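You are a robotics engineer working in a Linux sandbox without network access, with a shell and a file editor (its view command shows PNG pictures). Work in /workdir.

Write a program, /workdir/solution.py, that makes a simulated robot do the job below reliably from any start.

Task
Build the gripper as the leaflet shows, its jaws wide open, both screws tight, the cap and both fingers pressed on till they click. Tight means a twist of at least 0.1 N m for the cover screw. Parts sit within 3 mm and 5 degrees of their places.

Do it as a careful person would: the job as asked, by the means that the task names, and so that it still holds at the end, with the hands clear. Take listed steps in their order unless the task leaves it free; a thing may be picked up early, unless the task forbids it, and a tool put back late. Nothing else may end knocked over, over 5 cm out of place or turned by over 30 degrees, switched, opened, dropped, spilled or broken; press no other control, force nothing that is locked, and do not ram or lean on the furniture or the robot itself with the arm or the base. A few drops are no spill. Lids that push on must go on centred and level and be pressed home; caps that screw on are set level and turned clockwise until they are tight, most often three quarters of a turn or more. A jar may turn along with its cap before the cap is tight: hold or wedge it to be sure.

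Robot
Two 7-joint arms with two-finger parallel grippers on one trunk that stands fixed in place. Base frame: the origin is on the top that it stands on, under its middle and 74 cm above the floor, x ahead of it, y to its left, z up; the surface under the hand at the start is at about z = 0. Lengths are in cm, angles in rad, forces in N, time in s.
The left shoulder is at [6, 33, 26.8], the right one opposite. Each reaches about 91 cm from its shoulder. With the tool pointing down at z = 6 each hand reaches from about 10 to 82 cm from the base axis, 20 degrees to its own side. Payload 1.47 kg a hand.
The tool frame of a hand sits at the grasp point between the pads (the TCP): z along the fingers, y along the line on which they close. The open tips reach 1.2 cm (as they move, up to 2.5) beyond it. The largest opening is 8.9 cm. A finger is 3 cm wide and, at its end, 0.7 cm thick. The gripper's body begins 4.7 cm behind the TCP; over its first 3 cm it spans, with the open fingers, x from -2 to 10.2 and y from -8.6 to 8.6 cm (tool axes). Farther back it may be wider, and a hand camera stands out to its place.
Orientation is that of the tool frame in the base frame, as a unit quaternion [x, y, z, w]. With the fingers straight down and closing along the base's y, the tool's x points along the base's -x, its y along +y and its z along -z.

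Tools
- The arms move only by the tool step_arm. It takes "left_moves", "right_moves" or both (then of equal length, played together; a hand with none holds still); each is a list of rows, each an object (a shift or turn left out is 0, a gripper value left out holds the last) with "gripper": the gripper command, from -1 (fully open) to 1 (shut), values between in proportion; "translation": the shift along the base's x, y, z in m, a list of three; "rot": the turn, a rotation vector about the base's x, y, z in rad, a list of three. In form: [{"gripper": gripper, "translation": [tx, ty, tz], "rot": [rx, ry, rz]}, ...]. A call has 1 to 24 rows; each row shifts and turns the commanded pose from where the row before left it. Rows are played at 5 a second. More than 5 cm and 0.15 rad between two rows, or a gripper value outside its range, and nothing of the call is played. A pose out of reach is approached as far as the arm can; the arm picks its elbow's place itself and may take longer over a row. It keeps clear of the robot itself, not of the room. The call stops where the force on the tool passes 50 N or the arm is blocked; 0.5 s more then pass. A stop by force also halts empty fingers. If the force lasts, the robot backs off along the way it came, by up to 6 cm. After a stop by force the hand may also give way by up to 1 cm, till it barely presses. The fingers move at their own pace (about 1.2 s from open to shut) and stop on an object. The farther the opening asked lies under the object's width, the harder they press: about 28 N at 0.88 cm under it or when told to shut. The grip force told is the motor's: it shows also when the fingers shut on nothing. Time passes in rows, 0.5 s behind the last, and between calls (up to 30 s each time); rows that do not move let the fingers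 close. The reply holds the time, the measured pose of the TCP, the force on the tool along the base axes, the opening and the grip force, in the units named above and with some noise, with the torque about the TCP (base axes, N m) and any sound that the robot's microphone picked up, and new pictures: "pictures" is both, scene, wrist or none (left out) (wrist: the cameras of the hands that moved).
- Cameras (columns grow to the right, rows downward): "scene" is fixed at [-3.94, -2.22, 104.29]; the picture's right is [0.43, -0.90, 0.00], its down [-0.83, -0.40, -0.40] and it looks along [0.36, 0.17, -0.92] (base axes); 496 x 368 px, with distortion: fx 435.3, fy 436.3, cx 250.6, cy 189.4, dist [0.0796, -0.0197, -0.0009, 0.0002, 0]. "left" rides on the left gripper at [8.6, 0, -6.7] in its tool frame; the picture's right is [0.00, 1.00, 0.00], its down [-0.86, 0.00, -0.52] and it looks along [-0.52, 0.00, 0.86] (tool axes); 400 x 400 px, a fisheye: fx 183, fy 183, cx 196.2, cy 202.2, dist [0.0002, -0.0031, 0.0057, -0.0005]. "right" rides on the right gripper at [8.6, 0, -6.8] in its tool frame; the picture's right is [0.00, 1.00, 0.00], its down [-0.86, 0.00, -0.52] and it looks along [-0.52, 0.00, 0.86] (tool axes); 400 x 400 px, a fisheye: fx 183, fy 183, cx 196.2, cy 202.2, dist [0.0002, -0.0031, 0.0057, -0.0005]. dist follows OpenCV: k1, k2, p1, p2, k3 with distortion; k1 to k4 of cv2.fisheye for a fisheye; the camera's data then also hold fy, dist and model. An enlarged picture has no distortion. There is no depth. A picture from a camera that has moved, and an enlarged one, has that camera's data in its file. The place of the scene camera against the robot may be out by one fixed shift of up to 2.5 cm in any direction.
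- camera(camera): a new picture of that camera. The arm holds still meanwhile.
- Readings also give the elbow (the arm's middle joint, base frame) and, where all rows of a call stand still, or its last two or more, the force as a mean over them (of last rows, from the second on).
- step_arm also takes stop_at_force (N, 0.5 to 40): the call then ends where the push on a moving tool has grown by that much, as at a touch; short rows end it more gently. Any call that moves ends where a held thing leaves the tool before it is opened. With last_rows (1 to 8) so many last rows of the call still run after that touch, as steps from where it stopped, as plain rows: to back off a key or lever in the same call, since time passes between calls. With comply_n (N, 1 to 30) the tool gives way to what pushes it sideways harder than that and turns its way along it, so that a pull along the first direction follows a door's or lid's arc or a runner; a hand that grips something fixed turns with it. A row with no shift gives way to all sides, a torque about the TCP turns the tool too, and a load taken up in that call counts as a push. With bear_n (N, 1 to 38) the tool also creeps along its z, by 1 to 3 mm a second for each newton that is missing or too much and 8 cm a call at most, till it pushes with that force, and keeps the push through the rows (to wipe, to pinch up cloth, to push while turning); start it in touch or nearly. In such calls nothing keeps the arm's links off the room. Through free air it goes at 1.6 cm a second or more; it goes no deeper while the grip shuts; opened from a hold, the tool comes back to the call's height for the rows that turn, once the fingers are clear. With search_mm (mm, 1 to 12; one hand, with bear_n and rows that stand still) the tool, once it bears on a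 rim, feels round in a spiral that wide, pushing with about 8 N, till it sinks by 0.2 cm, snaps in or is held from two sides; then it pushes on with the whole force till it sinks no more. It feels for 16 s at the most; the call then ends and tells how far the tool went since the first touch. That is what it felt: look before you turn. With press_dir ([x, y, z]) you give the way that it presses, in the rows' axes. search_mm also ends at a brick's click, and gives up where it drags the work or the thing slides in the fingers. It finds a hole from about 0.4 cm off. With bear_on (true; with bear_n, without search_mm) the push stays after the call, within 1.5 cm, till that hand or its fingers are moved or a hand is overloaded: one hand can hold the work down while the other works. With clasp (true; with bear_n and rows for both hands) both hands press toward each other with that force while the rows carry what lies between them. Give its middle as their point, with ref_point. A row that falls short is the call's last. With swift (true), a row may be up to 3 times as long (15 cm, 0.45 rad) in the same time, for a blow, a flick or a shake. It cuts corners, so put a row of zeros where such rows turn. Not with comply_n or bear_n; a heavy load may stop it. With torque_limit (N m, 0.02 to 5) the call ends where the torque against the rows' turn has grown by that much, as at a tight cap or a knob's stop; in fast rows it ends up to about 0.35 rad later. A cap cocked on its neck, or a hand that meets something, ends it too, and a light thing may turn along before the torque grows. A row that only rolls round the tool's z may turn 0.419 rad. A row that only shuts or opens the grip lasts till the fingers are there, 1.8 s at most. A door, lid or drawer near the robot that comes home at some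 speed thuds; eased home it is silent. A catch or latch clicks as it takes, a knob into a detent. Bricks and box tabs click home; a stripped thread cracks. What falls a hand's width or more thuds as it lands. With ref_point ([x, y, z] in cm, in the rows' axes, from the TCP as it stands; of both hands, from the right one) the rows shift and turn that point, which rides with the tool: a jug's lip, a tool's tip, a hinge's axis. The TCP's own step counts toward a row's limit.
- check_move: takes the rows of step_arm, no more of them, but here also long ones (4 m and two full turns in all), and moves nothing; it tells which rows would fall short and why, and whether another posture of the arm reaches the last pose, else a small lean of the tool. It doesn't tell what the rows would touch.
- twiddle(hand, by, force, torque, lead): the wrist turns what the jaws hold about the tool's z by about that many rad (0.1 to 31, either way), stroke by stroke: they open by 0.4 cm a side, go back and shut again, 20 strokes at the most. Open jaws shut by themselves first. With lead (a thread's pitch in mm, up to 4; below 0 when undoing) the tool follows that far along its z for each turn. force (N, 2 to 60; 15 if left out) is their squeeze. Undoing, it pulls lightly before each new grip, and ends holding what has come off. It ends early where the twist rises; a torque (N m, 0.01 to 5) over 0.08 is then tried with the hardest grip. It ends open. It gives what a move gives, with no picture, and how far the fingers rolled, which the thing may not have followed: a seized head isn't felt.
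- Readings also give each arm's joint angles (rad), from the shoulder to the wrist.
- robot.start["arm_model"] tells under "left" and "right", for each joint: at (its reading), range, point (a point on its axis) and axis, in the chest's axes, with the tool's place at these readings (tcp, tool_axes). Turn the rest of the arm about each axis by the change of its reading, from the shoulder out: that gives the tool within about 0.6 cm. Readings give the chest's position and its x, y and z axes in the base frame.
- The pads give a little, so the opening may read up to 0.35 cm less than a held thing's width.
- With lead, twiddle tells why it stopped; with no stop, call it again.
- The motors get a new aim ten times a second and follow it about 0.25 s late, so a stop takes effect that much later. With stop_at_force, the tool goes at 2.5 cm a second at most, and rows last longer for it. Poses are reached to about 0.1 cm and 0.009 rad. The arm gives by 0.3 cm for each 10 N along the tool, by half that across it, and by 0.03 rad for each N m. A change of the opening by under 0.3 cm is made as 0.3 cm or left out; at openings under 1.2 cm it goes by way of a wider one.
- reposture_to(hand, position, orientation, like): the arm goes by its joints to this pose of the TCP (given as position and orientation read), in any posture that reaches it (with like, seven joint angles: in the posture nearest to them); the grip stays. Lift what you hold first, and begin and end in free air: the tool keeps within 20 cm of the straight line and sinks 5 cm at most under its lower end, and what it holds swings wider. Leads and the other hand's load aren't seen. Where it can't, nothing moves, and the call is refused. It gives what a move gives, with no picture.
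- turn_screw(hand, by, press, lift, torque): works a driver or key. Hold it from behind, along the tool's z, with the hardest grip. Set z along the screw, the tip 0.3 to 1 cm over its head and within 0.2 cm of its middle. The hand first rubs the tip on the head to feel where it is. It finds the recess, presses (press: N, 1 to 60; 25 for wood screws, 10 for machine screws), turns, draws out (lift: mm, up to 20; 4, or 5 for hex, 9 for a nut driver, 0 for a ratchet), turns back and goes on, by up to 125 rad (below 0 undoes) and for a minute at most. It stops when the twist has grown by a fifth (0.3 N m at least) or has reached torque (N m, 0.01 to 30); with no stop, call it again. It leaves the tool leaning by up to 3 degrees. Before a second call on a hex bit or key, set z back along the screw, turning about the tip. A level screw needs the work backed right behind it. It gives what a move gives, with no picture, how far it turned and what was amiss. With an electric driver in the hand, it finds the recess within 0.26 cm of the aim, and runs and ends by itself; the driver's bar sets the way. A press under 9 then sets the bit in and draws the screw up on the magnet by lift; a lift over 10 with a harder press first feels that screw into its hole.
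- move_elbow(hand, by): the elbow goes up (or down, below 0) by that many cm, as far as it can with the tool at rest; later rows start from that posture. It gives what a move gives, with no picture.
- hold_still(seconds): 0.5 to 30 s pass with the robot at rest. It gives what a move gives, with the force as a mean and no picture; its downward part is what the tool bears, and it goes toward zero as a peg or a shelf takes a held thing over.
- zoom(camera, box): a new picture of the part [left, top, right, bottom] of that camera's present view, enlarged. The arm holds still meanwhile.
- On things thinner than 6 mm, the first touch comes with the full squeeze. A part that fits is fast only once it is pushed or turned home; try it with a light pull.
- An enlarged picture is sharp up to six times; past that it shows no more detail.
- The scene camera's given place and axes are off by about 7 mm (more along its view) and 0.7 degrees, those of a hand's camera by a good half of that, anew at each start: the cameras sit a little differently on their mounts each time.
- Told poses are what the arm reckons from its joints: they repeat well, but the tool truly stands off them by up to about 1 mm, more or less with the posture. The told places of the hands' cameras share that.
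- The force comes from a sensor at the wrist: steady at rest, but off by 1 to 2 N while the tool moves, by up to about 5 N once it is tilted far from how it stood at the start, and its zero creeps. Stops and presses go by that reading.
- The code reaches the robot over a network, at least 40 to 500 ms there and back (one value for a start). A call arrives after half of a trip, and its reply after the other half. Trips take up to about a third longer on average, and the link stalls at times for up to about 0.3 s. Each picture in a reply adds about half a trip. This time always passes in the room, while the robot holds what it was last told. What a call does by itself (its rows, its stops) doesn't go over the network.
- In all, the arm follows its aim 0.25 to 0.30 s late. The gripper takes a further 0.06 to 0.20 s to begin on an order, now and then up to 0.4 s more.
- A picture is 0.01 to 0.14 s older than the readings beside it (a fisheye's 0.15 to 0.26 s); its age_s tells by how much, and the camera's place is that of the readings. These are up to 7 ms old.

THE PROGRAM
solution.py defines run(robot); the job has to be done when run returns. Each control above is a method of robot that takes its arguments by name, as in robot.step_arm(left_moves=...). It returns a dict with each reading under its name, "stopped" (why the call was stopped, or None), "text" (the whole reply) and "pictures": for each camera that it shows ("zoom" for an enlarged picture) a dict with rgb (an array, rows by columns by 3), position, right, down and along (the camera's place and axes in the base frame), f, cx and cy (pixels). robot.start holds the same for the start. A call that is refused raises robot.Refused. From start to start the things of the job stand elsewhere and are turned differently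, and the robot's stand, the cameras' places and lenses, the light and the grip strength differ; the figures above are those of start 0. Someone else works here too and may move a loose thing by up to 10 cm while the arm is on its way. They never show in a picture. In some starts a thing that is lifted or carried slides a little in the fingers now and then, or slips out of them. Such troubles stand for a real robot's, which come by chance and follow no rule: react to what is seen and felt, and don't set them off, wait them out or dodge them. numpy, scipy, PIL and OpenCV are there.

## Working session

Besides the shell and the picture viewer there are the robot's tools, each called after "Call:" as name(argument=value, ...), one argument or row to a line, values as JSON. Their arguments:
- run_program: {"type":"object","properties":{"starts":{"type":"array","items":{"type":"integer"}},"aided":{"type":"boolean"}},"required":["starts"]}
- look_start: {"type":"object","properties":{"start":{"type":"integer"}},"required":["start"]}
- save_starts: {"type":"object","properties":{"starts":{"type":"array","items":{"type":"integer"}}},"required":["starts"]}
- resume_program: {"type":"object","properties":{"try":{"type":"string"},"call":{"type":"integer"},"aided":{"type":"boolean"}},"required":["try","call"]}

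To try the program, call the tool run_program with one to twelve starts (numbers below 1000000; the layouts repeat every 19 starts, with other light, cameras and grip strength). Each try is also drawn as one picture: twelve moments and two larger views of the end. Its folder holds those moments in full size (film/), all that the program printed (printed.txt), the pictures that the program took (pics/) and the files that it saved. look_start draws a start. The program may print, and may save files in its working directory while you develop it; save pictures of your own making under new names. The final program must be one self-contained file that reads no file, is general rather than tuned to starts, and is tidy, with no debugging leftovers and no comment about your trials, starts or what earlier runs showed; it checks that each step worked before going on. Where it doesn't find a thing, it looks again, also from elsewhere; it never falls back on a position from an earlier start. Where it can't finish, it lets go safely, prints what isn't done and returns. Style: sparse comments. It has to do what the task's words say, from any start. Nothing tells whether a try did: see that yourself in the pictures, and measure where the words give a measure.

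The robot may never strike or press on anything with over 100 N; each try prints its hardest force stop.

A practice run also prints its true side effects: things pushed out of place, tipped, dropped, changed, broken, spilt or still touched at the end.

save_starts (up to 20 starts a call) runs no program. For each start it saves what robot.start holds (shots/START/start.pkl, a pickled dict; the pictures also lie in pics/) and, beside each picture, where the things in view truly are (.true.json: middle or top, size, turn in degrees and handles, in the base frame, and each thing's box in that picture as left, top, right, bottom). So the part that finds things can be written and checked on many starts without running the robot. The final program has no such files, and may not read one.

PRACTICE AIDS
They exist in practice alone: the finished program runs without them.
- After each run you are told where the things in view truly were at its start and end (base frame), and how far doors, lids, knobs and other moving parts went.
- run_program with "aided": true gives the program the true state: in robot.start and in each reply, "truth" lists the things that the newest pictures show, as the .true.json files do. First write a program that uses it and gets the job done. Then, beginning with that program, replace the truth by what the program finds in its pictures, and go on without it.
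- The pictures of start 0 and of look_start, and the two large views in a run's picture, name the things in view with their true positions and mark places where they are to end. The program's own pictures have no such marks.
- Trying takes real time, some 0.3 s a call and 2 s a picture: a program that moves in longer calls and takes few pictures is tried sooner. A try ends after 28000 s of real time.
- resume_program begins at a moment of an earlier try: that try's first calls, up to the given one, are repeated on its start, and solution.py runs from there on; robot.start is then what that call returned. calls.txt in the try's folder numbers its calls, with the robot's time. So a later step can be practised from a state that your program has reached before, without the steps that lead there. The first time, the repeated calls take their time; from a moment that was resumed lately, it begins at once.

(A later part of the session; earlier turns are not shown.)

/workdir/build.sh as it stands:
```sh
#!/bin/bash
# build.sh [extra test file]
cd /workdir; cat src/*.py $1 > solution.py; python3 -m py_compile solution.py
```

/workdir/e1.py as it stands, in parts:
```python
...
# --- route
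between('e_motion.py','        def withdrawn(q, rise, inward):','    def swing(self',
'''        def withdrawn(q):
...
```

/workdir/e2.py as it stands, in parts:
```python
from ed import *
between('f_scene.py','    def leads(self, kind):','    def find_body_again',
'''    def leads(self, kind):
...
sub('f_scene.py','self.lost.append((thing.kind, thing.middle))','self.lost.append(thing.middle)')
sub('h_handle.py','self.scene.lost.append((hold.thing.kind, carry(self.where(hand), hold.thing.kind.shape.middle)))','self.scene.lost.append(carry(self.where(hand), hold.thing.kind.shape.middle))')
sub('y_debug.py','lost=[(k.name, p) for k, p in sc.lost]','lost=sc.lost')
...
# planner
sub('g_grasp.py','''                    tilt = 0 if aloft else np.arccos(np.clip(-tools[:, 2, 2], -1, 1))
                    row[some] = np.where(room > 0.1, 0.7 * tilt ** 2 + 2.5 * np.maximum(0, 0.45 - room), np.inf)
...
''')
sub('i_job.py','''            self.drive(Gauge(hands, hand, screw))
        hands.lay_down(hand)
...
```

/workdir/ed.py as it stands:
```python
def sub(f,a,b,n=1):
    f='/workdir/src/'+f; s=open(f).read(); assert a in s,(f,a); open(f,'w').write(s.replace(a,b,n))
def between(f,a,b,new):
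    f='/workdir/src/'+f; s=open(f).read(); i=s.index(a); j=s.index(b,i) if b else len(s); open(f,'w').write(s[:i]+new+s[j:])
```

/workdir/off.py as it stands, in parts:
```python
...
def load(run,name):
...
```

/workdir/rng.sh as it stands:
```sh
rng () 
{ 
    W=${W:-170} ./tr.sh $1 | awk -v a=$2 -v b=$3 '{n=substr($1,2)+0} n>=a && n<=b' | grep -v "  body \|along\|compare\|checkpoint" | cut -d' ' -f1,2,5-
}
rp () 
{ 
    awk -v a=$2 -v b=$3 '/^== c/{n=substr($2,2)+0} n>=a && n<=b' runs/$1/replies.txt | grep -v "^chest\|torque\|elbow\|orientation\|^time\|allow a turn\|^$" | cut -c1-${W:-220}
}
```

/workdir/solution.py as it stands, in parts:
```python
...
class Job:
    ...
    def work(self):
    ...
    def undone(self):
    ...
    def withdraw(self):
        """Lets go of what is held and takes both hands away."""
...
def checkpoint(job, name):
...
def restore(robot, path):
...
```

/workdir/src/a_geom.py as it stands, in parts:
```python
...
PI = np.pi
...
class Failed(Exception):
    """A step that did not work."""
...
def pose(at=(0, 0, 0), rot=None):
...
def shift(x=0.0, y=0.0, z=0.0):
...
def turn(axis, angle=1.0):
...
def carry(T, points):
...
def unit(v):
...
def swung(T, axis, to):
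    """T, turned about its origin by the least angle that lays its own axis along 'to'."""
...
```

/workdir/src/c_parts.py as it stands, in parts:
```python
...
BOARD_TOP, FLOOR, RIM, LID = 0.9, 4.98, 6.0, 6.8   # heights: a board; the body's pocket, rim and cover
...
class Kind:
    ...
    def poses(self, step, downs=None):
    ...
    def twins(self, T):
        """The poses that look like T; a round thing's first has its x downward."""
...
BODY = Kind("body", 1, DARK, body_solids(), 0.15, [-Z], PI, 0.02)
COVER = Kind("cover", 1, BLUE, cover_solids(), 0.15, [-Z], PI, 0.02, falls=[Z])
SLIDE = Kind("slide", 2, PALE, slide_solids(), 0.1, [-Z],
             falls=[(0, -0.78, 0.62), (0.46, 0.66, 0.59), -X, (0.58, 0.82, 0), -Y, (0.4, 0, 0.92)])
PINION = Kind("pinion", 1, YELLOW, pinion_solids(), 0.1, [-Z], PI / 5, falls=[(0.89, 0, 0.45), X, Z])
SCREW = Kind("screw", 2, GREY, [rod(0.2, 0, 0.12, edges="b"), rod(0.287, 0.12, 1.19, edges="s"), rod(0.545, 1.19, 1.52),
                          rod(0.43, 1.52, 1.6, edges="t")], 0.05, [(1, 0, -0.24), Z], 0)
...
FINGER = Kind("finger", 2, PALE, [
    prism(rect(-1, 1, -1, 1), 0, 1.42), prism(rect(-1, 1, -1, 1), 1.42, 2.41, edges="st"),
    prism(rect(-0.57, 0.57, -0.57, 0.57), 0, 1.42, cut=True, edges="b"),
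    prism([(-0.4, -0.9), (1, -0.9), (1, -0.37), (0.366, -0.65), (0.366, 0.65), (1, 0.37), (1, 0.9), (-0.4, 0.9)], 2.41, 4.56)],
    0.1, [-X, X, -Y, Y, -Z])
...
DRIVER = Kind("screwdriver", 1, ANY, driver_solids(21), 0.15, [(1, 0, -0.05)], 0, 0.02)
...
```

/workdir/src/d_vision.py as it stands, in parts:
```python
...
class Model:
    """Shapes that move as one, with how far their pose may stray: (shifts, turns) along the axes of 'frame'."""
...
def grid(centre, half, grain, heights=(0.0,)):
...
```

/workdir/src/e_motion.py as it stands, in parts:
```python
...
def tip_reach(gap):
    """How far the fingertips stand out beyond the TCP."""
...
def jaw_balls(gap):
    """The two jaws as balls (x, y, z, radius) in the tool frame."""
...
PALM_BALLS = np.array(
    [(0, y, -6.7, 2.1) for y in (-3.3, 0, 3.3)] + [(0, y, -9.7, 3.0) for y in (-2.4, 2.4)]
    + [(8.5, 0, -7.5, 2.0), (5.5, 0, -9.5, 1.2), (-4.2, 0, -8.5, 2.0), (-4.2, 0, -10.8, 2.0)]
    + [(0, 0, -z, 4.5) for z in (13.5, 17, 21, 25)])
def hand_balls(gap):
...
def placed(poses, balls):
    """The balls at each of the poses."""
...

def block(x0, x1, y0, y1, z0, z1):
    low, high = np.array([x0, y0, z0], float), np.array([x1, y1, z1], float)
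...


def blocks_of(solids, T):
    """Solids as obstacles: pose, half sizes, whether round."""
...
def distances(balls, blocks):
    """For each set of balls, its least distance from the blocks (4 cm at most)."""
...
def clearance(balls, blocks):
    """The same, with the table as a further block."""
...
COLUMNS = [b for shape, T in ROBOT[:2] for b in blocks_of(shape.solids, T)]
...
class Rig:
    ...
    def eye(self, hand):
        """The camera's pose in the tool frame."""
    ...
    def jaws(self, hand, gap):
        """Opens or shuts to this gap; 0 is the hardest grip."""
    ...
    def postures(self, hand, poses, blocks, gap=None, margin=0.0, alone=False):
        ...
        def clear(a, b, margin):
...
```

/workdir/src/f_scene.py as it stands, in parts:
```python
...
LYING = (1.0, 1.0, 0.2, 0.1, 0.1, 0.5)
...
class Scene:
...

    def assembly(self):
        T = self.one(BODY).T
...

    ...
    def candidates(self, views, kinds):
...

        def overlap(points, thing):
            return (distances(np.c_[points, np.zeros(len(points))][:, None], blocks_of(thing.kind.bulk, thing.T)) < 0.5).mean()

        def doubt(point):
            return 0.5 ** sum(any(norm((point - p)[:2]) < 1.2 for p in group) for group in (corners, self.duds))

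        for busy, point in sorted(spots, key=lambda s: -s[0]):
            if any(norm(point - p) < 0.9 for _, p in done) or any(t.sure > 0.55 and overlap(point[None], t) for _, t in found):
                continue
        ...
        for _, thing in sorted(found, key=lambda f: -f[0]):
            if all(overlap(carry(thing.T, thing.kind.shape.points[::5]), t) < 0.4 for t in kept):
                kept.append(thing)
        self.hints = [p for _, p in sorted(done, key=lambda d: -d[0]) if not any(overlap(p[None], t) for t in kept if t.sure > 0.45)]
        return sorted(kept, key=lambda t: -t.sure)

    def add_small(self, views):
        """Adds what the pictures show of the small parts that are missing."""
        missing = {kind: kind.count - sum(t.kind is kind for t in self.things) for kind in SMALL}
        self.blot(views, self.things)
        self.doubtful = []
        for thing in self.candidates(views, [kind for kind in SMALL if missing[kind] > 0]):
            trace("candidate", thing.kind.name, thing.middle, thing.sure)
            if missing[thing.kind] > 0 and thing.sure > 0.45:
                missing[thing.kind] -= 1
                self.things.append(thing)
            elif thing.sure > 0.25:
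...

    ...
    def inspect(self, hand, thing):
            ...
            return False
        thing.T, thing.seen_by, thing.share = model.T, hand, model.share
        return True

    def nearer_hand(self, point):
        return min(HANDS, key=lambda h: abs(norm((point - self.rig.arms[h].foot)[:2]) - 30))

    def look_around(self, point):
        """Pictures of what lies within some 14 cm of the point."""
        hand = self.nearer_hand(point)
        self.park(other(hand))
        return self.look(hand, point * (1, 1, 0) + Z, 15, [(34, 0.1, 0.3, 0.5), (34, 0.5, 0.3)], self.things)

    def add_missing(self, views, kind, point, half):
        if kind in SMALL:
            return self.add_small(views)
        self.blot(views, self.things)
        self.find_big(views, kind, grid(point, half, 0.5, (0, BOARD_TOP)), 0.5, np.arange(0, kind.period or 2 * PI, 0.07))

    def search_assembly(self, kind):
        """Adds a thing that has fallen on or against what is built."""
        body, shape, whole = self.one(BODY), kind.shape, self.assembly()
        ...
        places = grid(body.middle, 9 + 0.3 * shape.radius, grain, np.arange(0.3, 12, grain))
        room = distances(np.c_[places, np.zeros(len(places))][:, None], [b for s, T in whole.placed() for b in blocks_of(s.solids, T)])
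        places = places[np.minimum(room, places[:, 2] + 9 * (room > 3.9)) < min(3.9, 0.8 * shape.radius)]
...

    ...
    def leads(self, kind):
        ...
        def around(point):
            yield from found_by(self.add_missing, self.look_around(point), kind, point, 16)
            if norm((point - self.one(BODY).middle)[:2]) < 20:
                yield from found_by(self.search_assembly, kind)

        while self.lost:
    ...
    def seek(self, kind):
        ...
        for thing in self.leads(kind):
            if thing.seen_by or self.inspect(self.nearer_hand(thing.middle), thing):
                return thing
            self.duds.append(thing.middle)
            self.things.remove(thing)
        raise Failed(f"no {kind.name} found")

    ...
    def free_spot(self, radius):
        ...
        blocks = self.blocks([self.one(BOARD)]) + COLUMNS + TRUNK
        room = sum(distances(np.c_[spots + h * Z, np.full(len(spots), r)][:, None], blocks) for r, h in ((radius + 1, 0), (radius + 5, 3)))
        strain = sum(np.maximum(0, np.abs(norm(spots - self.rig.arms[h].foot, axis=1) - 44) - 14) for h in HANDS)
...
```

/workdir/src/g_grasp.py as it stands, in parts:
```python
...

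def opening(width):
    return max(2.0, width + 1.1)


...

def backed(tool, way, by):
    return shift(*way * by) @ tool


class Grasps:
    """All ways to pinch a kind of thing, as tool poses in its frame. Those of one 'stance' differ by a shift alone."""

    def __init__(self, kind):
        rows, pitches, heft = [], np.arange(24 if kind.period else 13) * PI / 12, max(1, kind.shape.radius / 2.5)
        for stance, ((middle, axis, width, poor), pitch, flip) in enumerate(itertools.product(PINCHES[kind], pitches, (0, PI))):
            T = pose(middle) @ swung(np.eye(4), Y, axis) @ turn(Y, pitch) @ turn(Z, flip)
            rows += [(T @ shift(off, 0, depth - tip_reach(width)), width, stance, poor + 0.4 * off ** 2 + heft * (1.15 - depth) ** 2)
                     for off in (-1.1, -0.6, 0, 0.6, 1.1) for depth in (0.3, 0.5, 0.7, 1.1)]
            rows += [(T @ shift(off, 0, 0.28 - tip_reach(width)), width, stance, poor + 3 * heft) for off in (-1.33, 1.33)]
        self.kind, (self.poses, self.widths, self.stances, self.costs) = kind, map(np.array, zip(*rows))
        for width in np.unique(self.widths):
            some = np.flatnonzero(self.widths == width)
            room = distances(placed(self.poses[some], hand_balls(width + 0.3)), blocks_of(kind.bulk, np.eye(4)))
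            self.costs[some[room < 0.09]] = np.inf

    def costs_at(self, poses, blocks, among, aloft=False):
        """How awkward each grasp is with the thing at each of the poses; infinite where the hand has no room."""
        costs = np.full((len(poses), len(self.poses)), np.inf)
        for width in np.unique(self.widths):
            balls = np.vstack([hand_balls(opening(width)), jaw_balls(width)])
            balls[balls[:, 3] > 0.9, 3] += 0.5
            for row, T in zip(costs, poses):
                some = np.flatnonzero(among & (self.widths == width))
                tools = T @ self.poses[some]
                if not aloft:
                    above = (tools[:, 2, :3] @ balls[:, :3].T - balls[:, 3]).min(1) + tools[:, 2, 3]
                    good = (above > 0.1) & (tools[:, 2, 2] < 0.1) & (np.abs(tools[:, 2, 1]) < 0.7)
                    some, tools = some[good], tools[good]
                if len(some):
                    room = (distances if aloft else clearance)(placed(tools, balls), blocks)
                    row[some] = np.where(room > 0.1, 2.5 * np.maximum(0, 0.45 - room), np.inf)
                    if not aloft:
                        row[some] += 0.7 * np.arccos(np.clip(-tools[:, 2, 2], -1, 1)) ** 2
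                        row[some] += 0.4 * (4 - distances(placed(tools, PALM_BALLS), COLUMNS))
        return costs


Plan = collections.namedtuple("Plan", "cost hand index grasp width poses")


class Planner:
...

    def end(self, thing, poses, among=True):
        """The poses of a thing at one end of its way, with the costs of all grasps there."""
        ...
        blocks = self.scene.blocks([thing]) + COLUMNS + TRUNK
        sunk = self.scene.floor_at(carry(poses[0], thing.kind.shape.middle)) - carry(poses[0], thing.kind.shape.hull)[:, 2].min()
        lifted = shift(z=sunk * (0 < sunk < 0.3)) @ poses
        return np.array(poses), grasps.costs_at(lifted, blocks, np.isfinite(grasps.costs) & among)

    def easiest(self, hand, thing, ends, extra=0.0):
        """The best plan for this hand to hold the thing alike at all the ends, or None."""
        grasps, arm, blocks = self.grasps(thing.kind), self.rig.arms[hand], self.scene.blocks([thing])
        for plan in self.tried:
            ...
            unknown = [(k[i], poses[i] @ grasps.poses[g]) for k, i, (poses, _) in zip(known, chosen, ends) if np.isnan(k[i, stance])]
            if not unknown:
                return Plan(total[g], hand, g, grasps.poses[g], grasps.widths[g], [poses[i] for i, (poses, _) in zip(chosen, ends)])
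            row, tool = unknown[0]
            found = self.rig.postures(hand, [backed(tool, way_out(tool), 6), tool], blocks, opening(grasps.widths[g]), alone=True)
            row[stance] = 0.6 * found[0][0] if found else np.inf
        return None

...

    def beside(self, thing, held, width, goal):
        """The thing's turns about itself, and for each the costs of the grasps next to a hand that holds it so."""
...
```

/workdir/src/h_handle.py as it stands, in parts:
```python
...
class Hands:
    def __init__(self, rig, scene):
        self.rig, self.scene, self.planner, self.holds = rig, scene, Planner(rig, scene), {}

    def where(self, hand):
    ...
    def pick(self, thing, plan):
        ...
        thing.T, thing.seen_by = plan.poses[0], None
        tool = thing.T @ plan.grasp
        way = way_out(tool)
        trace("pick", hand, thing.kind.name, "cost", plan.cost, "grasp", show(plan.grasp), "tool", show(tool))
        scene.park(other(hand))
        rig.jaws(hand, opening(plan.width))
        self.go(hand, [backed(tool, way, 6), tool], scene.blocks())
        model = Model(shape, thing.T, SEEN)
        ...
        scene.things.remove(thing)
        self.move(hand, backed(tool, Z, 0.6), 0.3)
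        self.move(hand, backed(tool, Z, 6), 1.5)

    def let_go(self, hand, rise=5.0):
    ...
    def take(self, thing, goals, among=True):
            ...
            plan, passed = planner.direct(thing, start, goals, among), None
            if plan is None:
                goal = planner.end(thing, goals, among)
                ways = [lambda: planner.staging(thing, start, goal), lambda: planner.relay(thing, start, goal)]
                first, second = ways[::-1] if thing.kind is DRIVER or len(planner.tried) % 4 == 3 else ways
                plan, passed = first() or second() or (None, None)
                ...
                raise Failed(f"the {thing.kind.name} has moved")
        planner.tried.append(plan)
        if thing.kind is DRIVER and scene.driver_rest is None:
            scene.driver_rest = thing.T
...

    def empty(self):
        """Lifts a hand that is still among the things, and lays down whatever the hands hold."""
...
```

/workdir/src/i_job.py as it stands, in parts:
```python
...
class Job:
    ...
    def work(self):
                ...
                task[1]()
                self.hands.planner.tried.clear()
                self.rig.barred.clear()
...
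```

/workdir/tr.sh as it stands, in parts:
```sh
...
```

```bash
cd /workdir; . ./rng.sh; for r in 38 39; do grep "INJECT\|on the assembly\|RETRY\| inspect\|candidate\|pick\|verify" runs/029_start$r/trace.txt | awk '{n=substr($1,2)+0} n>90' | cut -c1-170 | uniq -f4 | head -34; done; S=1 C=4 python3 fits.py runs/029_start39 fallen,inspect 55 200
```

```text
c98 v42 t146 cpu34 INJECT slide [30.86  4.4  12.92 77.85  0.19]
c102 v42 t151 cpu34 RETRY a thing left the jaws
c107 v44 t157 cpu36 candidate screw [22.72  6.66  0.38] 0.66
c107 v44 t157 cpu36 candidate screw [27.63  5.52  0.37] 0.59
c107 v44 t157 cpu36 candidate slide [46.87 25.28  0.8 ] 0.44
c107 v44 t157 cpu36 candidate screw [24.68 24.73  0.4 ] 0.20
c119 v48 t175 cpu57 on the assembly slide [29.57  4.94  6.18 60.63 10.21] 0.72 250.91 0.87
c126 v51 t204 cpu61 inspect left slide 3 [29.6   4.96  6.22 60.27 10.29] False [29.6   4.96  6.22 60.27 10.29] low 5.09 0.80 0.89
c126 v51 t204 cpu63 pick left slide cost 0.48 grasp [ -0.     0.6    3.99 -90.   180.  ] tool [ 29.62   5.72  10.18 -30.32 169.71]
c155 v60 t247 cpu65 verify slide [ 0.01 -0.02  0.03  0.13 -0.08 -0.37] 0.81 0.80 body [32.16  8.54  0.07 77.79  0.17]
c168 v63 t268 cpu69 inspect left slide 3 [ 19.22  38.61   0.2  -11.01   9.01] False [ 19.22  38.61   0.2  -11.01   9.01] low 0.08 0.76 0.91
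c168 v63 t268 cpu70 pick left slide cost 2.05 grasp [  0.84  -0.     4.29 180.   135.  ] tool [ 19.37  38.57   4.57 168.99 144.01]
c201 v72 t314 cpu72 verify slide [-0.03 -0.06  0.03  0.02  0.19 -0.04] 0.77 0.76 body [32.07  8.54  0.11 78.09  0.13]
c218 v75 t344 cpu74 inspect right pinion 3 [14.48 -6.1   0.03 16.02  0.34] True [14.48 -6.1   0.03 16.02  0.06] low 0.03 0.74 0.74
c218 v75 t344 cpu76 pick right pinion cost 0.89 grasp [ -0.    0.    3.9 180.  180. ] tool [ 14.48  -6.1    3.93 -19.98 179.94]
c229 v76 t363 cpu76 INJECT pinion [ 33.21   7.19  14.16 151.08   0.39]
c233 v76 t368 cpu76 RETRY a thing left the jaws
c241 v78 t384 cpu76 candidate pinion [38.38  1.72  1.07] 0.58
c249 v81 t394 cpu79 inspect left pinion 3 [ 39.21   1.04   1.84 -24.42 119.88] False [ 39.21   1.04   1.84 -24.42 119.88] low 0.03 0.70 0.84
c249 v81 t394 cpu159 pick left pinion cost 3.57 grasp [ 0.   -1.26 -0.92 90.   60.  ] tool [ 39.47   1.06   3.38 -46.98 172.48]
c302 v93 t503 cpu162 verify pinion [ 0.02 -0.03  0.04  0.51  0.19  0.02] 0.68 0.62 body [32.02  8.35  0.01 77.95  0.11]
c310 v96 t515 cpu163 inspect right cover 3 [ 35.2  -13.58   0.87  89.87   0.17] True [ 35.2  -13.58   0.87  89.87   0.08] low 0.86 0.85 0.90
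c310 v96 t515 cpu165 pick right cover cost 3.99 grasp [ -0.     0.     2.32 180.   180.  ] tool [ 35.2  -13.58   3.18  89.87 179.92]
c322 v97 t538 cpu165 INJECT cover [31.89  6.24 14.76 77.94  0.12]
c326 v97 t544 cpu165 RETRY a thing left the jaws
c344 v102 t576 cpu168 inspect right cover 3 [ 40.41  -0.43   1.76  85.95 175.35] False [ 40.41  -0.43   1.76  85.95 175.35] low 0.60 0.90 0.88
c344 v102 t576 cpu183 pick right cover cost 1.44 grasp [  1.1   -0.    -1.12 180.     0.  ] tool [ 40.24  -1.5    2.89  85.95 175.35]
c400 v114 t674 cpu186 verify cover [ 0.01 -0.02  0.04  0.12 -0.03 -0.04] 0.91 0.91 body [32.09  8.58  0.01 77.99  0.33]
c413 v117 t691 cpu188 inspect left screw 3 [ 23.14   6.13   0.27 149.36  75.08] True [ 23.16   6.12   0.28 143.84  76.45] low 0.03 0.60 0.86
c413 v117 t691 cpu189 pick left screw cost 4.31 grasp [ -1.83   0.     2.99  -0.   105.  ] tool [ 21.16   7.58   2.77 143.84 178.55]
c433 v118 t725 cpu189 INJECT screw [32.57  4.85 14.22 98.84  0.42]
c437 v118 t731 cpu189 RETRY a thing left the jaws
c442 v120 t737 cpu189 candidate screw [42.41  5.3   0.4 ] 0.60
c442 v120 t737 cpu189 candidate screw [24.89 -3.71  0.43] 0.21
c91 v41 t130 cpu27 inspect right slide 3 [ 46.52  -0.23   0.04 -74.43   0.04] True [ 46.52  -0.23   0.04 -74.44   0.02] low 0.03 0.77 0.80
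c91 v41 t130 cpu29 pick right slide cost 0.37 grasp [ -0.     0.6    3.99  90.   180.  ] tool [ 47.1   -0.07   4.03  15.56 179.98]
c104 v42 t155 cpu29 INJECT slide [32.88  2.64 11.58 95.24  0.11]
c108 v42 t161 cpu29 RETRY a thing left the jaws
c127 v48 t191 cpu50 on the assembly slide [32.27  2.05  6.52 89.2  11.58] 0.75 265.51 0.88
c134 v51 t220 cpu54 inspect left slide 3 [32.25  2.02  6.52 89.16 11.63] False [32.25  2.02  6.52 89.16 11.63] low 6.04 0.90 0.94
c134 v51 t220 cpu56 pick left slide cost 0.62 grasp [ -0.     0.6    3.99  90.   180.  ] tool [  30.99    2.47   10.33 -179.75  168.37]
c164 v60 t263 cpu57 verify slide [-0.02 -0.01 -0.01 -0.08 -0.05 -0.04] 0.82 0.81 body [31.57  7.4   0.05 95.43  0.09]
c175 v63 t281 cpu59 inspect left slide 3 [ 27.38  40.98   1.01 -87.91   0.22] True [ 27.38  40.98   1.01 -87.93   0.12] low 1.00 0.82 0.85
c175 v63 t281 cpu60 pick left slide cost 0.62 grasp [ -0.     0.46   4.33  90.   165.  ] tool [ 27.86  40.99   5.34   2.09 164.89]
c206 v72 t321 cpu63 verify slide [ 0.    0.02  0.02  0.34 -0.07 -0.12] 0.85 0.81 body [31.71  7.32  0.15 95.21  0.42]
c221 v75 t344 cpu64 inspect left pinion 3 [43.13 10.84  0.08 -6.27  0.16] True [43.13 10.84  0.08 -6.27  0.04] low 0.08 0.75 0.76
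c221 v75 t344 cpu66 pick left pinion cost 0.77 grasp [ -0.    0.    3.9 180.  180. ] tool [ 43.13  10.84   3.98 -42.27 179.96]
c232 v76 t365 cpu67 INJECT pinion [ 29.69   5.6   14.72 -13.38   0.52]
c236 v76 t371 cpu67 RETRY a thing left the jaws
c252 v82 t391 cpu82 on the assembly pinion [ 31.18   6.28   6.46 -47.81  87.96] 0.55 158.01 0.71
c259 v85 t415 cpu84 inspect left pinion 3 [ 31.23   6.26   6.54 -65.49  89.45] False [ 31.23   6.26   6.54 -65.49  89.45] low 5.13 0.74 0.78
c259 v85 t415 cpu95 RETRY no way to take the pinion
13
```

View /workdir/v/a.png

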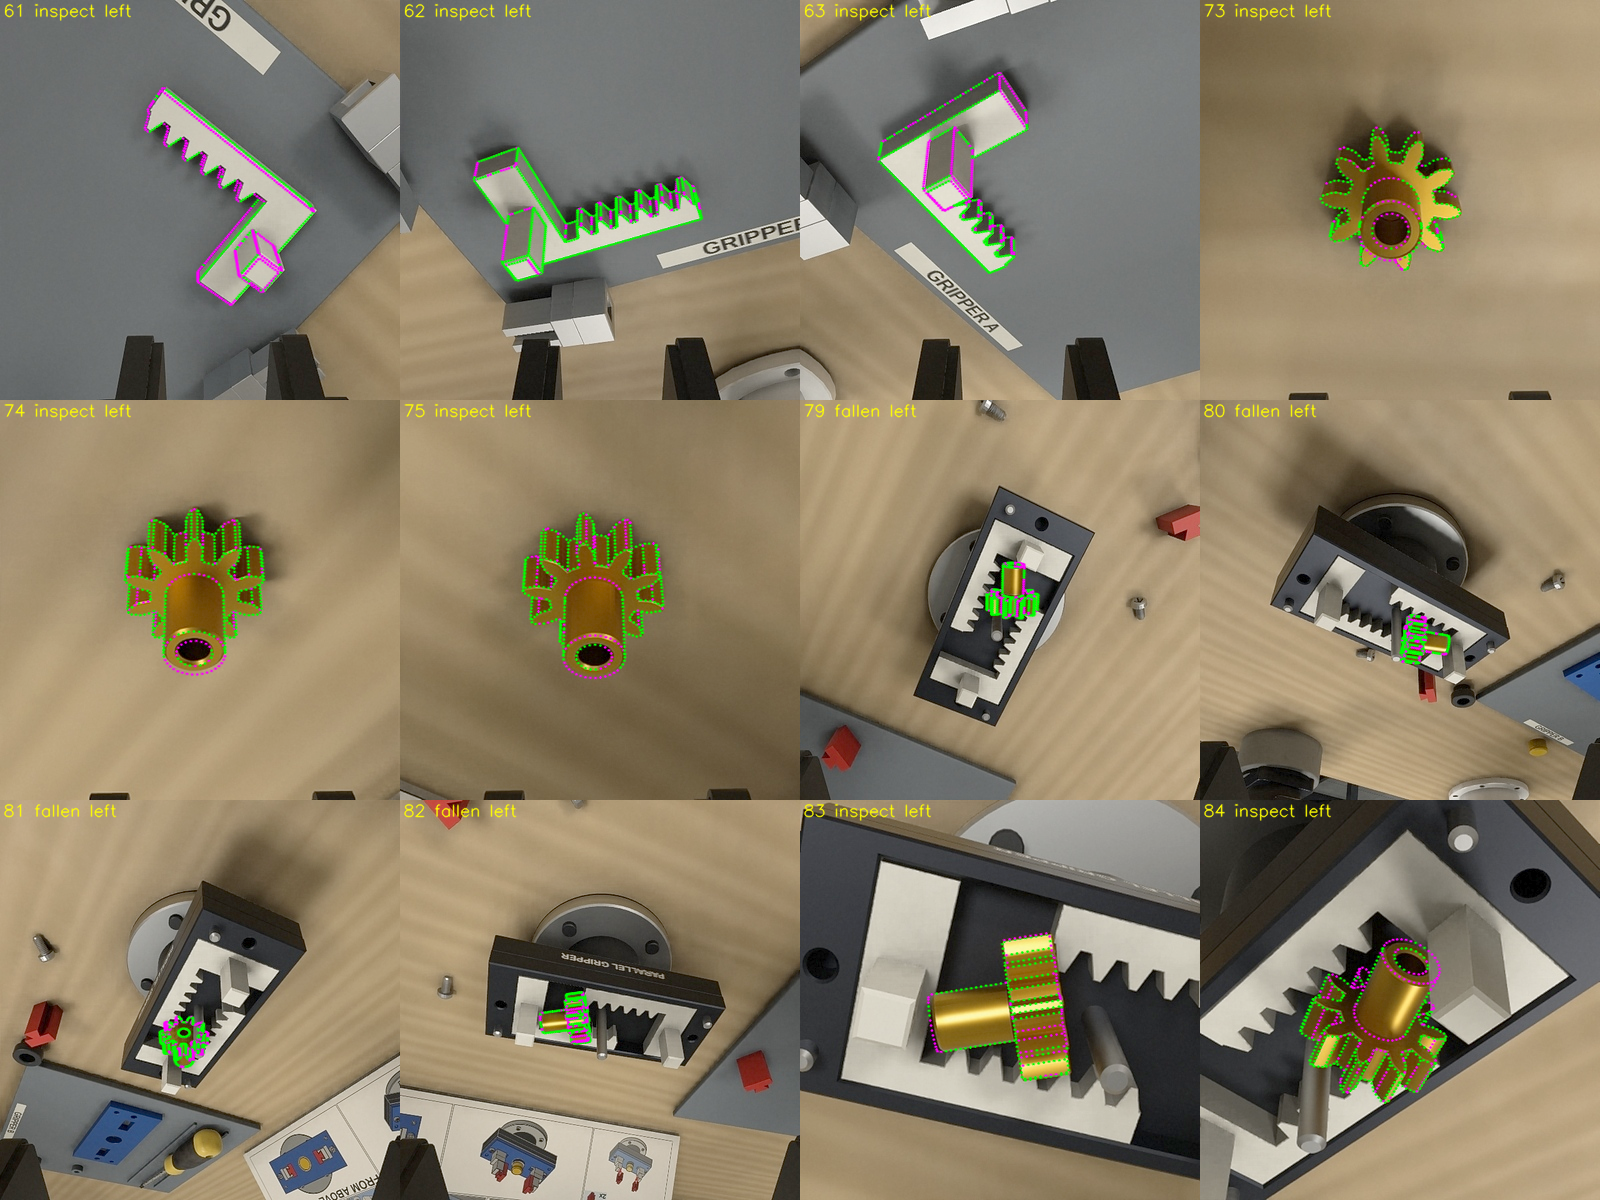

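```bash
cd /workdir; grep "INJECT\|on the assembly\|RETRY\| inspect\|identify\|pick\|verify" runs/029_start38/trace.txt | awk '{n=substr($1,2)+0} n>440' | cut -c1-170 | uniq -f4 | head -8; S=1 C=4 python3 fits.py runs/029_start38 fallen,inspect 120 200; ls runs/029_start3[89]/check* | xargs -n1 basename | tr '\n' ' '
```

```text
c455 v123 t754 cpu191 identify screw 0.64/7.7 0.63/7.7 0.27/-1.1 0.64/7.7
c455 v123 t754 cpu191 inspect left screw 3 [ 41.83   5.82   0.19 -52.56  75.61] True [ 41.83   5.83   0.2  -53.62  76.47] low -0.05 0.63 0.84
c455 v123 t754 cpu198 RETRY no way to take the screw
c462 v126 t770 cpu199 identify screw 0.12/-4.1 0.54/4.9 0.20/-2.0 0.56/5.5
c462 v126 t770 cpu199 inspect left screw 3 [ 41.89   5.81   0.25 -39.43  75.04] True [ 41.89   5.82   0.27 -53.89  76.43] low 0.02 0.56 0.89
c462 v126 t770 cpu206 RETRY no way to take the screw
6
check_cover_303.pkl check_cover_326.pkl check_pinion_205.pkl check_pinion_233.pkl check_screw_401.pkl check_screw_437.pkl check_screw_455.pkl check_screw_462.pkl check_slide_102.pkl check_slide_159.pkl check_slide_79.pkl check_pinion_210.pkl check_pinion_236.pkl check_pinion_259.pkl check_slide_108.pkl check_slide_168.pkl check_slide_83.pkl 
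```

View /workdir/v/a.png

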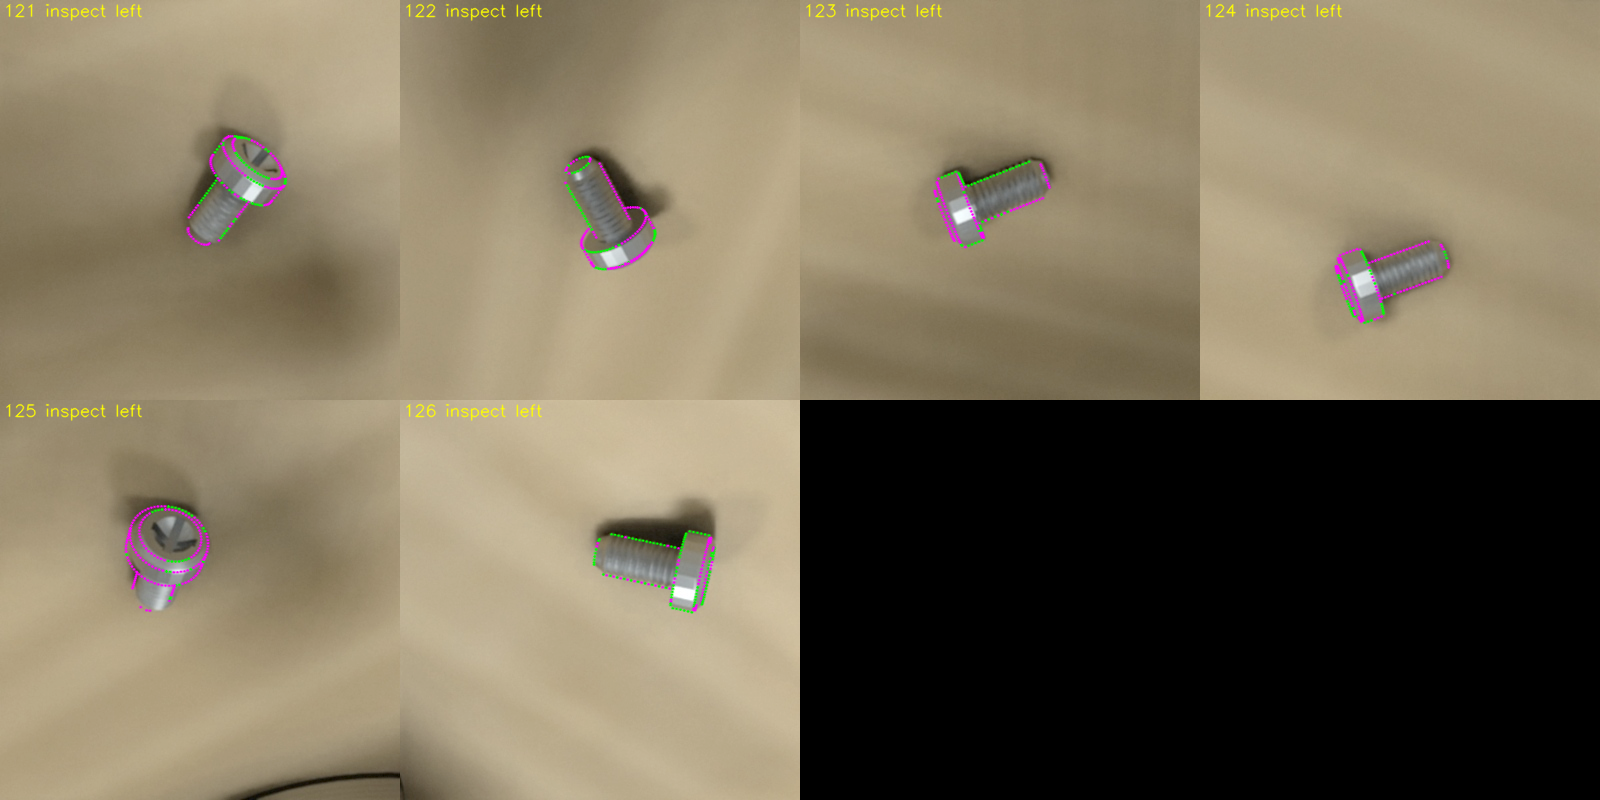

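```bash
cd /workdir; cat > e3.py <<'E'
from ed import *
sub('f_scene.py','''    def assembly(self):''','''    def strays(self):
        """The parts that are not built in yet."""
        return [t for t in self.things if t.seat is None and t.kind in (COVER, *SMALL)]

    def missing(self, kind):
        return kind.count - sum(t.kind is kind for t in self.things)

    def assembly(self):''')
sub('f_scene.py','''        missing = {kind: kind.count - sum(t.kind is kind for t in self.things) for kind in SMALL}
''','')
sub('f_scene.py','[kind for kind in SMALL if missing[kind] > 0]','[kind for kind in SMALL if self.missing(kind) > 0]')
sub('f_scene.py','''            if missing[thing.kind] > 0 and thing.sure > 0.45:
                missing[thing.kind] -= 1
''','''            if self.missing(thing.kind) > 0 and thing.sure > 0.45:
''')
sub('f_scene.py','''        def overlap(points, thing):
            return (distances(np.c_[points, np.zeros(len(points))][:, None], blocks_of(thing.kind.bulk, thing.T)) < 0.5).mean()

''','')
sub('f_scene.py','''[:, 2].min()

''','''[:, 2].min()

    def covers(self, points, margin=0.5):
        """The share of the points that lie in the thing, or this close to it."""
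        return (distances(dots(points), blocks_of(self.kind.bulk, self.T)) < margin).mean()

''')
sub('f_scene.py','overlap(point[None], t) for _, t','t.covers(point[None]) for _, t')
sub('f_scene.py','overlap(carry(thing.T, thing.kind.shape.points[::5]), t) < 0.4','t.covers(carry(thing.T, thing.kind.shape.points[::5])) < 0.4')
sub('f_scene.py','overlap(p[None], t) for t in kept','t.covers(p[None]) for t in kept')
sub('f_scene.py','distances(np.c_[places, np.zeros(len(places))][:, None], [b for','distances(dots(places), [b for')
sub('f_scene.py','distances(np.c_[spots + h * Z, np.full(len(spots), r)][:, None], blocks)','distances(dots(spots + h * Z, r), blocks)')
sub('e_motion.py','''def block(x0''','''def dots(points, radius=0.0):
    """Each point as a set of one ball."""
    return np.c_[points, np.full(len(points), radius)][:, None]


def block(x0''')
sub('f_scene.py','''        thing.T, thing.seen_by, thing.share = model.T, hand, model.share
''','''        thing.T, thing.seen_by, thing.share = model.T, hand, model.share
        for stale in self.strays():
            if stale is not thing and thing.covers(carry(stale.T, stale.kind.shape.points[::5]), 0.1) > 0.4:
                self.things.remove(stale)
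''')
between('f_scene.py','    def look_around(self','    def add_missing',
'''    def look_around(self, point):
        """Pictures of what lies within some 14 cm of the point. Parts that they no longer show in their places are forgotten."""
        hand = self.nearer_hand(point)
        self.park(other(hand))
        views = self.look(hand, point * (1, 1, 0) + Z, 15, [(34, 0.1, 0.3, 0.5), (34, 0.5, 0.3)], self.things)
        for thing in self.strays() if views else ():
            model = Model(thing.kind.shape, thing.T, LYING)
            fit(views, [model], 0.3, self.screens([thing]), 0.1)
            if model.length > 5 * thing.kind.shape.radius and model.share < 0.38:
                trace("forgotten", thing.kind.name, thing.middle, model.share)
                self.things.remove(thing)
        return views

''')
sub('f_scene.py','''            yield from found_by(self.add_missing, self.look_around(point), kind, point, 16)
            if norm((point - self.one(BODY).middle)[:2]) < 20:
                yield from found_by(self.search_assembly, kind)
''','''            found = found_by(self.add_missing, self.look_around(point), kind, point, 16)
            if not self.missing(kind):
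                yield from found
            if norm((point - self.one(BODY).middle)[:2]) < 20:
                yield from found_by(self.search_assembly, kind)
            yield from found
''')
sub('f_scene.py','''            if thing.seen_by or self.inspect(self.nearer_hand(thing.middle), thing):
                return thing
            self.duds.append(thing.middle)
            self.things.remove(thing)
''','''            if thing not in self.things:
                continue
            if thing.seen_by or self.inspect(self.nearer_hand(thing.middle), thing):
                return thing
            self.duds.append(thing.middle)
            self.things.remove(thing)
''')
sub('f_scene.py','''        if kind in SMALL:
            return self.add_small(views)
        self.blot(views, self.things)
        self.find_big(views, kind, grid(point, half, 0.5, (0, BOARD_TOP)), 0.5, np.arange(0, kind.period or 2 * PI, 0.07))
''','''        self.blot(views, self.things)
        for big in (COVER, DRIVER) if kind is DRIVER else (COVER,):
            self.find_big(views, big, grid(point, half, 0.5, (0, BOARD_TOP)), 0.5, np.arange(0, big.period or 2 * PI, 0.07))
        self.add_small(views)
''')

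# grasps in tight quarters
between('g_grasp.py','class Grasps:','    def end(self',
'''class Grasps:
    """All ways to pinch a kind of thing, as tool poses in its frame. Those of one 'stance' differ by a shift alone.

    For 'tight' quarters the jaws open less, may brush what is near, and take slighter holds too."""

    def __init__(self, kind, tight):
        rows, pitches, heft = [], np.arange(24 if kind.period else 13) * PI / 12, max(1, kind.shape.radius / 2.5)
        pinches = PINCHES[kind] + LAST_RESORTS.get(kind, []) * tight
        for stance, ((middle, axis, width, poor), pitch, flip) in enumerate(itertools.product(pinches, pitches, (0, PI))):
            T = pose(middle) @ swung(np.eye(4), Y, axis) @ turn(Y, pitch) @ turn(Z, flip)
            rows += [(T @ shift(off, 0, depth - tip_reach(width)), width, stance, poor + 0.4 * off ** 2 + heft * (1.15 - depth) ** 2)
                     for off in (-1.1, -0.6, 0, 0.6, 1.1) for depth in (0.3, 0.5, 0.7, 1.1) + (0.1,) * tight]
            rows += [(T @ shift(off, 0, 0.28 - tip_reach(width)), width, stance, poor + 3 * heft) for off in (-1.33, 1.33)]
        self.tight, (self.poses, self.widths, self.stances, self.costs) = tight, map(np.array, zip(*rows))
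        for width in np.unique(self.widths):
            some = np.flatnonzero(self.widths == width)
            room = distances(placed(self.poses[some], hand_balls(width + 0.3)), blocks_of(kind.bulk, np.eye(4)))
            self.costs[some[room < 0.09]] = np.inf

    def opening(self, width):
        return max(1.3, width + 0.5) if self.tight else opening(width)

    def costs_at(self, poses, blocks, among, aloft=False):
        """How awkward each grasp is with the thing at each of the poses; infinite where the hand has no room."""
        costs, spare = np.full((len(poses), len(self.poses)), np.inf), -0.08 if self.tight else 0.1
        for width in np.unique(self.widths):
            balls = np.vstack([hand_balls(self.opening(width)), jaw_balls(width)])
            balls[balls[:, 3] > 0.9, 3] += 0.5
            for row, T in zip(costs, poses):
                some = np.flatnonzero(among & (self.widths == width))
                tools = T @ self.poses[some]
                if not aloft:
                    above = (tools[:, 2, :3] @ balls[:, :3].T - balls[:, 3]).min(1) + tools[:, 2, 3]
                    good = (above > spare) & (tools[:, 2, 2] < 0.1) & (np.abs(tools[:, 2, 1]) < 0.7)
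                    some, tools = some[good], tools[good]
                if len(some):
                    room = (distances if aloft else clearance)(placed(tools, balls), blocks)
                    row[some] = np.where(room > spare, 2.5 * np.maximum(0, 0.45 - room) + 20 * np.maximum(0, 0.1 - room), np.inf)
                    if not aloft:
                        row[some] += 0.7 * np.arccos(np.clip(-tools[:, 2, 2], -1, 1)) ** 2
                        row[some] += 0.4 * (4 - distances(placed(tools, PALM_BALLS), COLUMNS))
        return costs


Plan = collections.namedtuple("Plan", "cost hand index grasp width gap poses")


class Planner:
    def __init__(self, rig, scene, tried, tight=False):
        self.rig, self.scene, self.tried, self.tight, self.cache = rig, scene, tried, tight, {}

    def grasps(self, kind):
        if kind not in self.cache:
            self.cache[kind] = Grasps(kind, self.tight)
        return self.cache[kind]

''')
sub('g_grasp.py','''

def opening(width):''','''LAST_RESORTS = {
    SLIDE: [((4.2, -1.75, 0.5), Y, 1.3, 1)],
    PINION: [((0, 0, 0.5), (np.cos(a), np.sin(a), 0), 2.9, 3) for a in np.arange(1, 4) * PI / 20] + [((0, 0, 1.3), Z, 2.6, 3)],
    SCREW: [((0, 0, 0.8), X * 1e-6 + Z, 1.6, 3)],
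    FINGER: [((0.3, 0, 2.3), Z, 4.56, 3)],
}


def opening(width):''')
sub('g_grasp.py','''            if not unknown:
                return Plan(total[g], hand, g, grasps.poses[g], grasps.widths[g], [poses[i] for i, (poses, _) in zip(chosen, ends)])
            row, tool = unknown[0]
            found = self.rig.postures(hand, [backed(tool, way_out(tool), 6), tool], blocks, opening(grasps.widths[g]), alone=True)
''','''            gap = grasps.opening(grasps.widths[g])
            if not unknown:
                return Plan(total[g], hand, g, grasps.poses[g], grasps.widths[g], gap, [poses[i] for i, (poses, _) in zip(chosen, ends)])
            row, tool = unknown[0]
            way = way_clear(tool, way_out(tool), hand_balls(gap), blocks)
            found = self.rig.postures(hand, [backed(tool, way, 6), tool], blocks, gap, alone=True)
''')
sub('g_grasp.py','''def backed(tool''','''def way_clear(tool, way, balls, blocks):
    """The way from there that strays least from the given one and meets nothing."""
    ways = [unit(way - k * tool[:3, 2]) for k in (0, 0.5, 1.5, 20)]
    rooms = [clearance(placed(np.array([backed(tool, w, by) for by in np.linspace(0, 6, 13)]), balls), blocks) for w in ways]
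    return ways[np.argmax([min(room.min() - min(room[0], 0.1), -0.05) for room in rooms])]


def backed(tool''')
sub('g_grasp.py','''    def beside(self''','''    def aside(self, thing):
        """A plan to lay the thing down in the open just as it is, or None."""
        start = self.end(thing, thing.kind.twins(thing.T))
        spot, level = self.scene.free_spot(thing.kind.shape.radius), shift(*-thing.middle[:2], -thing.lowest)
        for rise in (0.1, 1.0, 2.2):
            plan = self.direct(thing, start, [shift(*spot + rise * Z) @ turn(Z, a * PI / 2) @ level @ T for a in range(4) for T in start[0]])
            if plan:
                return plan
        return None

    def beside(self''')
sub('h_handle.py','''        self.rig, self.scene, self.planner, self.holds = rig, scene, Planner(rig, scene), {}
''','''        self.rig, self.scene, self.holds, self.tried = rig, scene, {}, []
        self.planner, self.rescuer = Planner(rig, scene, self.tried), Planner(rig, scene, self.tried, tight=True)
''')
sub('h_handle.py','''        tool = thing.T @ plan.grasp
        way = way_out(tool)
''','''        tool, blocks = thing.T @ plan.grasp, scene.blocks([thing])
        way = way_clear(tool, way_out(tool), hand_balls(plan.gap), blocks)
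        self.tried.append(plan)
''')
sub('h_handle.py','''        rig.jaws(hand, opening(plan.width))
        self.go(hand, [backed(tool, way, 6)''','''        rig.jaws(hand, plan.gap)
        self.go(hand, [backed(tool, way, 6)''')
sub('h_handle.py','''        self.move(hand, backed(tool, Z, 0.6), 0.3)
        self.move(hand, backed(tool, Z, 6), 1.5)
''','''        way = way_clear(tool, Z, np.vstack([hand_balls(plan.width), rig.load[hand]]), blocks)
        self.move(hand, backed(tool, way, 0.6), 0.3)
        self.move(hand, backed(tool, way, 6), 1.5)
''')
sub('h_handle.py','''        planner.tried.append(plan)
''','')
sub('h_handle.py','len(planner.tried) % 4','len(self.tried) % 4')
sub('i_job.py','self.hands.planner.tried.clear()','self.hands.tried.clear()')
sub('h_handle.py','''            if plan is None:
                raise Failed(f"no way to take the {thing.kind.name}")
''','''            if plan is None:
                self.make_room(thing)
                raise Failed(f"no way to take the {thing.kind.name} as it lay")
''')
sub('h_handle.py','''    def empty(self):''','''    def make_room(self, thing):
        """Measures what lies next to the thing; once that is done, moves the thing or else a neighbour into the open."""
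        scene = self.scene
        apart = {t: norm(t.middle - thing.middle) - t.kind.shape.radius - thing.kind.shape.radius for t in scene.strays()}
        near = sorted((t for t in apart if t is not thing and apart[t] < 5), key=apart.get)
        for neighbour in near:
            if not neighbour.seen_by:
                return scene.inspect(scene.nearer_hand(neighbour.middle), neighbour) or scene.things.remove(neighbour)
        for loose in [thing, *near]:
            if plan := self.rescuer.aside(loose):
                self.pick(loose, plan)
                return self.put(plan.hand, plan.poses[1])
        thing.seen_by, thing.sure = None, thing.sure / 2
        return None

    def empty(self):''')
E
python3 e3.py; ./build.sh; cat > t22.py <<'E'
from off import *
import sys,time
job=load(sys.argv[1],sys.argv[2]); sc=job.scene
for th in [t for t in sc.strays() if t.kind.name==sys.argv[3]]:
    t0=time.time(); p=job.hands.rescuer.aside(th); print(show(th.T),p and (p.cost,p.hand,p.width,p.gap,show(p.grasp),show(p.poses[0]@p.grasp),show(p.poses[1])),time.time()-t0)
E
python3 t22.py 029_start39 pinion_259 pinion; python3 t22.py 029_start38 screw_462 screw
```

```text
[ 31.23   6.26   6.54 -65.49  89.45] (np.float64(4.976150484892536), 'left', np.float64(2.9), np.float64(3.4), array([ -0.74,   2.29,   0.5 , -72.  ,  90.  ]), array([ 31.46,   5.84,   8.95, 118.45, 179.45]), array([43.38, 14.81,  1.52, 28.27, 89.45])) 16.348281860351562
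[ 41.89   5.82   0.27 -53.89  76.43] (np.float64(4.443817045279994), 'left', np.float64(1.09), np.float64(1.59), array([ -2.31,   0.  ,   1.98, 180.  , 105.  ]), array([ 43.2 ,   5.04,   2.91, 122.27, 165.4 ]), array([ 17.54,  12.92,   0.35, -53.89,  76.43])) 1.1619837284088135
[ 41.83   5.83   0.2  -53.62  76.47] (np.float64(5.427141288179351), 'left', np.float64(1.09), np.float64(1.59), array([ -2.31,   0.  ,   1.98, 180.  , 105.  ]), array([ 42.65,   4.71,   2.91, 126.38, 178.53]), array([ 17.54,  12.91,   0.35, -53.62,  76.47])) 1.0246381759643555
```

```bash
cd /workdir; python3 - <<'E'
from ed import *
sub('g_grasp.py','X * 1e-6 + Z','Z')
E
cat > res.sh <<'E'
#!/bin/bash
# res.sh RUN checkpoint [python statement] : builds a solution.py that resumes there (env INJ = kinds not to drop)
cd /workdir
cat > xr.py <<F
def run(robot):
    job = restore(robot, "/workdir/runs/$1/check_$2.pkl")
    try:
        ${3:-job.work()}
    except Failed as e:
        trace("FAILED", e); print(e)
    job.withdraw(); checkpoint(job, "end"); print(job.undone())
F
if [ -n "$INJ" ]; then cat xi.py >> xr.py; echo "_dropped.update([$INJ])" >> xr.py; fi
./build.sh xr.py; grep "checkpoint $2" runs/$1/trace.txt | tail -1
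E
INJ="SLIDE,PINION" ./res.sh 029_start39 pinion_259
```

```text
c259 v85 t415 cpu189 checkpoint pinion_259
```

Call:
resume_program(
  try="029_start39",
  call=259,
)

```text
start 39: the program ran to its end; ended at 1102 s after 243 calls; force stops 0; side effects: none; picture: runs/030_start39/film.png
truly, at the start (base frame, cm): gripper body middle [31.6, 7.5, 4.4], turned -85.0 degrees; toothed slide middle [27.5, 38.6, 2.6], turned -88.0 degrees; red finger pad middle [36.6, 23.5, 2.5], turned -124.0 degrees; toothed slide middle [47.2, -2.7, 1.7], turned -74.0 degrees; red finger pad middle [23.7, -2.7, 1.6], turned -38.0 degrees; brass pinion middle [43.2, 11.0, 1.3], turned -114.0 degrees; blue slotted cover middle [35.3, -18.5, 1.3], turned -90.0 degrees; flanged bush middle [23.6, -7.8, 0.8], turned 146.0 degrees; gripper finger middle [21.6, 42.3, 1.9], turned 150.0 degrees; gripper finger middle [31.5, 45.1, 1.9], turned 115.0 degrees; yellow shaft cap middle [21.4, -24.0, 0.7], turned 131.0 degrees; cover screw middle [37.4, -2.4, 0.4], turned 179.0 degrees; cover screw middle [22.2, 3.3, 0.4], turned 138.0 degrees; jaw board middle [34.7, 33.4, 0.5], turned -88.0 degrees; cross screwdriver middle [44.3, -21.5, 2.4], turned -90.0 degrees; cover board middle [36.8, -21.5, 0.9], turned -90.0 degrees
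truly, at the end (base frame, cm): gripper body middle [31.6, 7.5, 4.4], turned -85.0 degrees; toothed slide middle [31.4, 9.4, 6.7], turned -85.0 degrees; red finger pad middle [36.6, 23.5, 2.5], turned -124.0 degrees; toothed slide middle [31.8, 5.8, 6.7], turned 95.0 degrees; red finger pad middle [23.7, -2.7, 1.6], turned -38.0 degrees; brass pinion middle [32.0, 5.4, 6.4], turned 31.0 degrees; blue slotted cover middle [35.3, -18.5, 1.3], turned -90.0 degrees; flanged bush middle [23.6, -7.8, 0.8], turned 146.0 degrees; gripper finger middle [21.6, 42.3, 1.9], turned 150.0 degrees; gripper finger middle [31.5, 45.1, 1.9], turned 114.0 degrees; yellow shaft cap middle [21.4, -24.0, 0.7], turned 131.0 degrees; cover screw middle [37.4, -2.4, 0.4], turned 179.0 degrees; cover screw middle [22.2, 3.3, 0.4], turned 138.0 degrees
While putting a pinion in: no grip on the pinion.
While putting a pinion in: no grip on the pinion.
While putting a pinion in: no grip on the pinion.
While putting a pinion in: no grip on the pinion.
While putting a pinion in: no grip on the pinion.
While putting a pinion in: no grip on the pinion.
While putting a pinion in: no grip on the pinion.
While putting a pinion in: no grip on the pinion.
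While putting a pinion in: no grip on the pinion.
While putting a pinion in: no grip on the pinion.
While putting a pinion in: no grip on the pinion.
While putting a pinion in: no grip on the pinion.
putting a pinion in does not succeed
['1 x pinion not built in', '1 x cover not built in', '2 x screw not built in', '1 x bush not built in', '1 x cap not built in', '2 x finger not built in', '2 x pad not built in', 'jaws not seen to be wide open']
```

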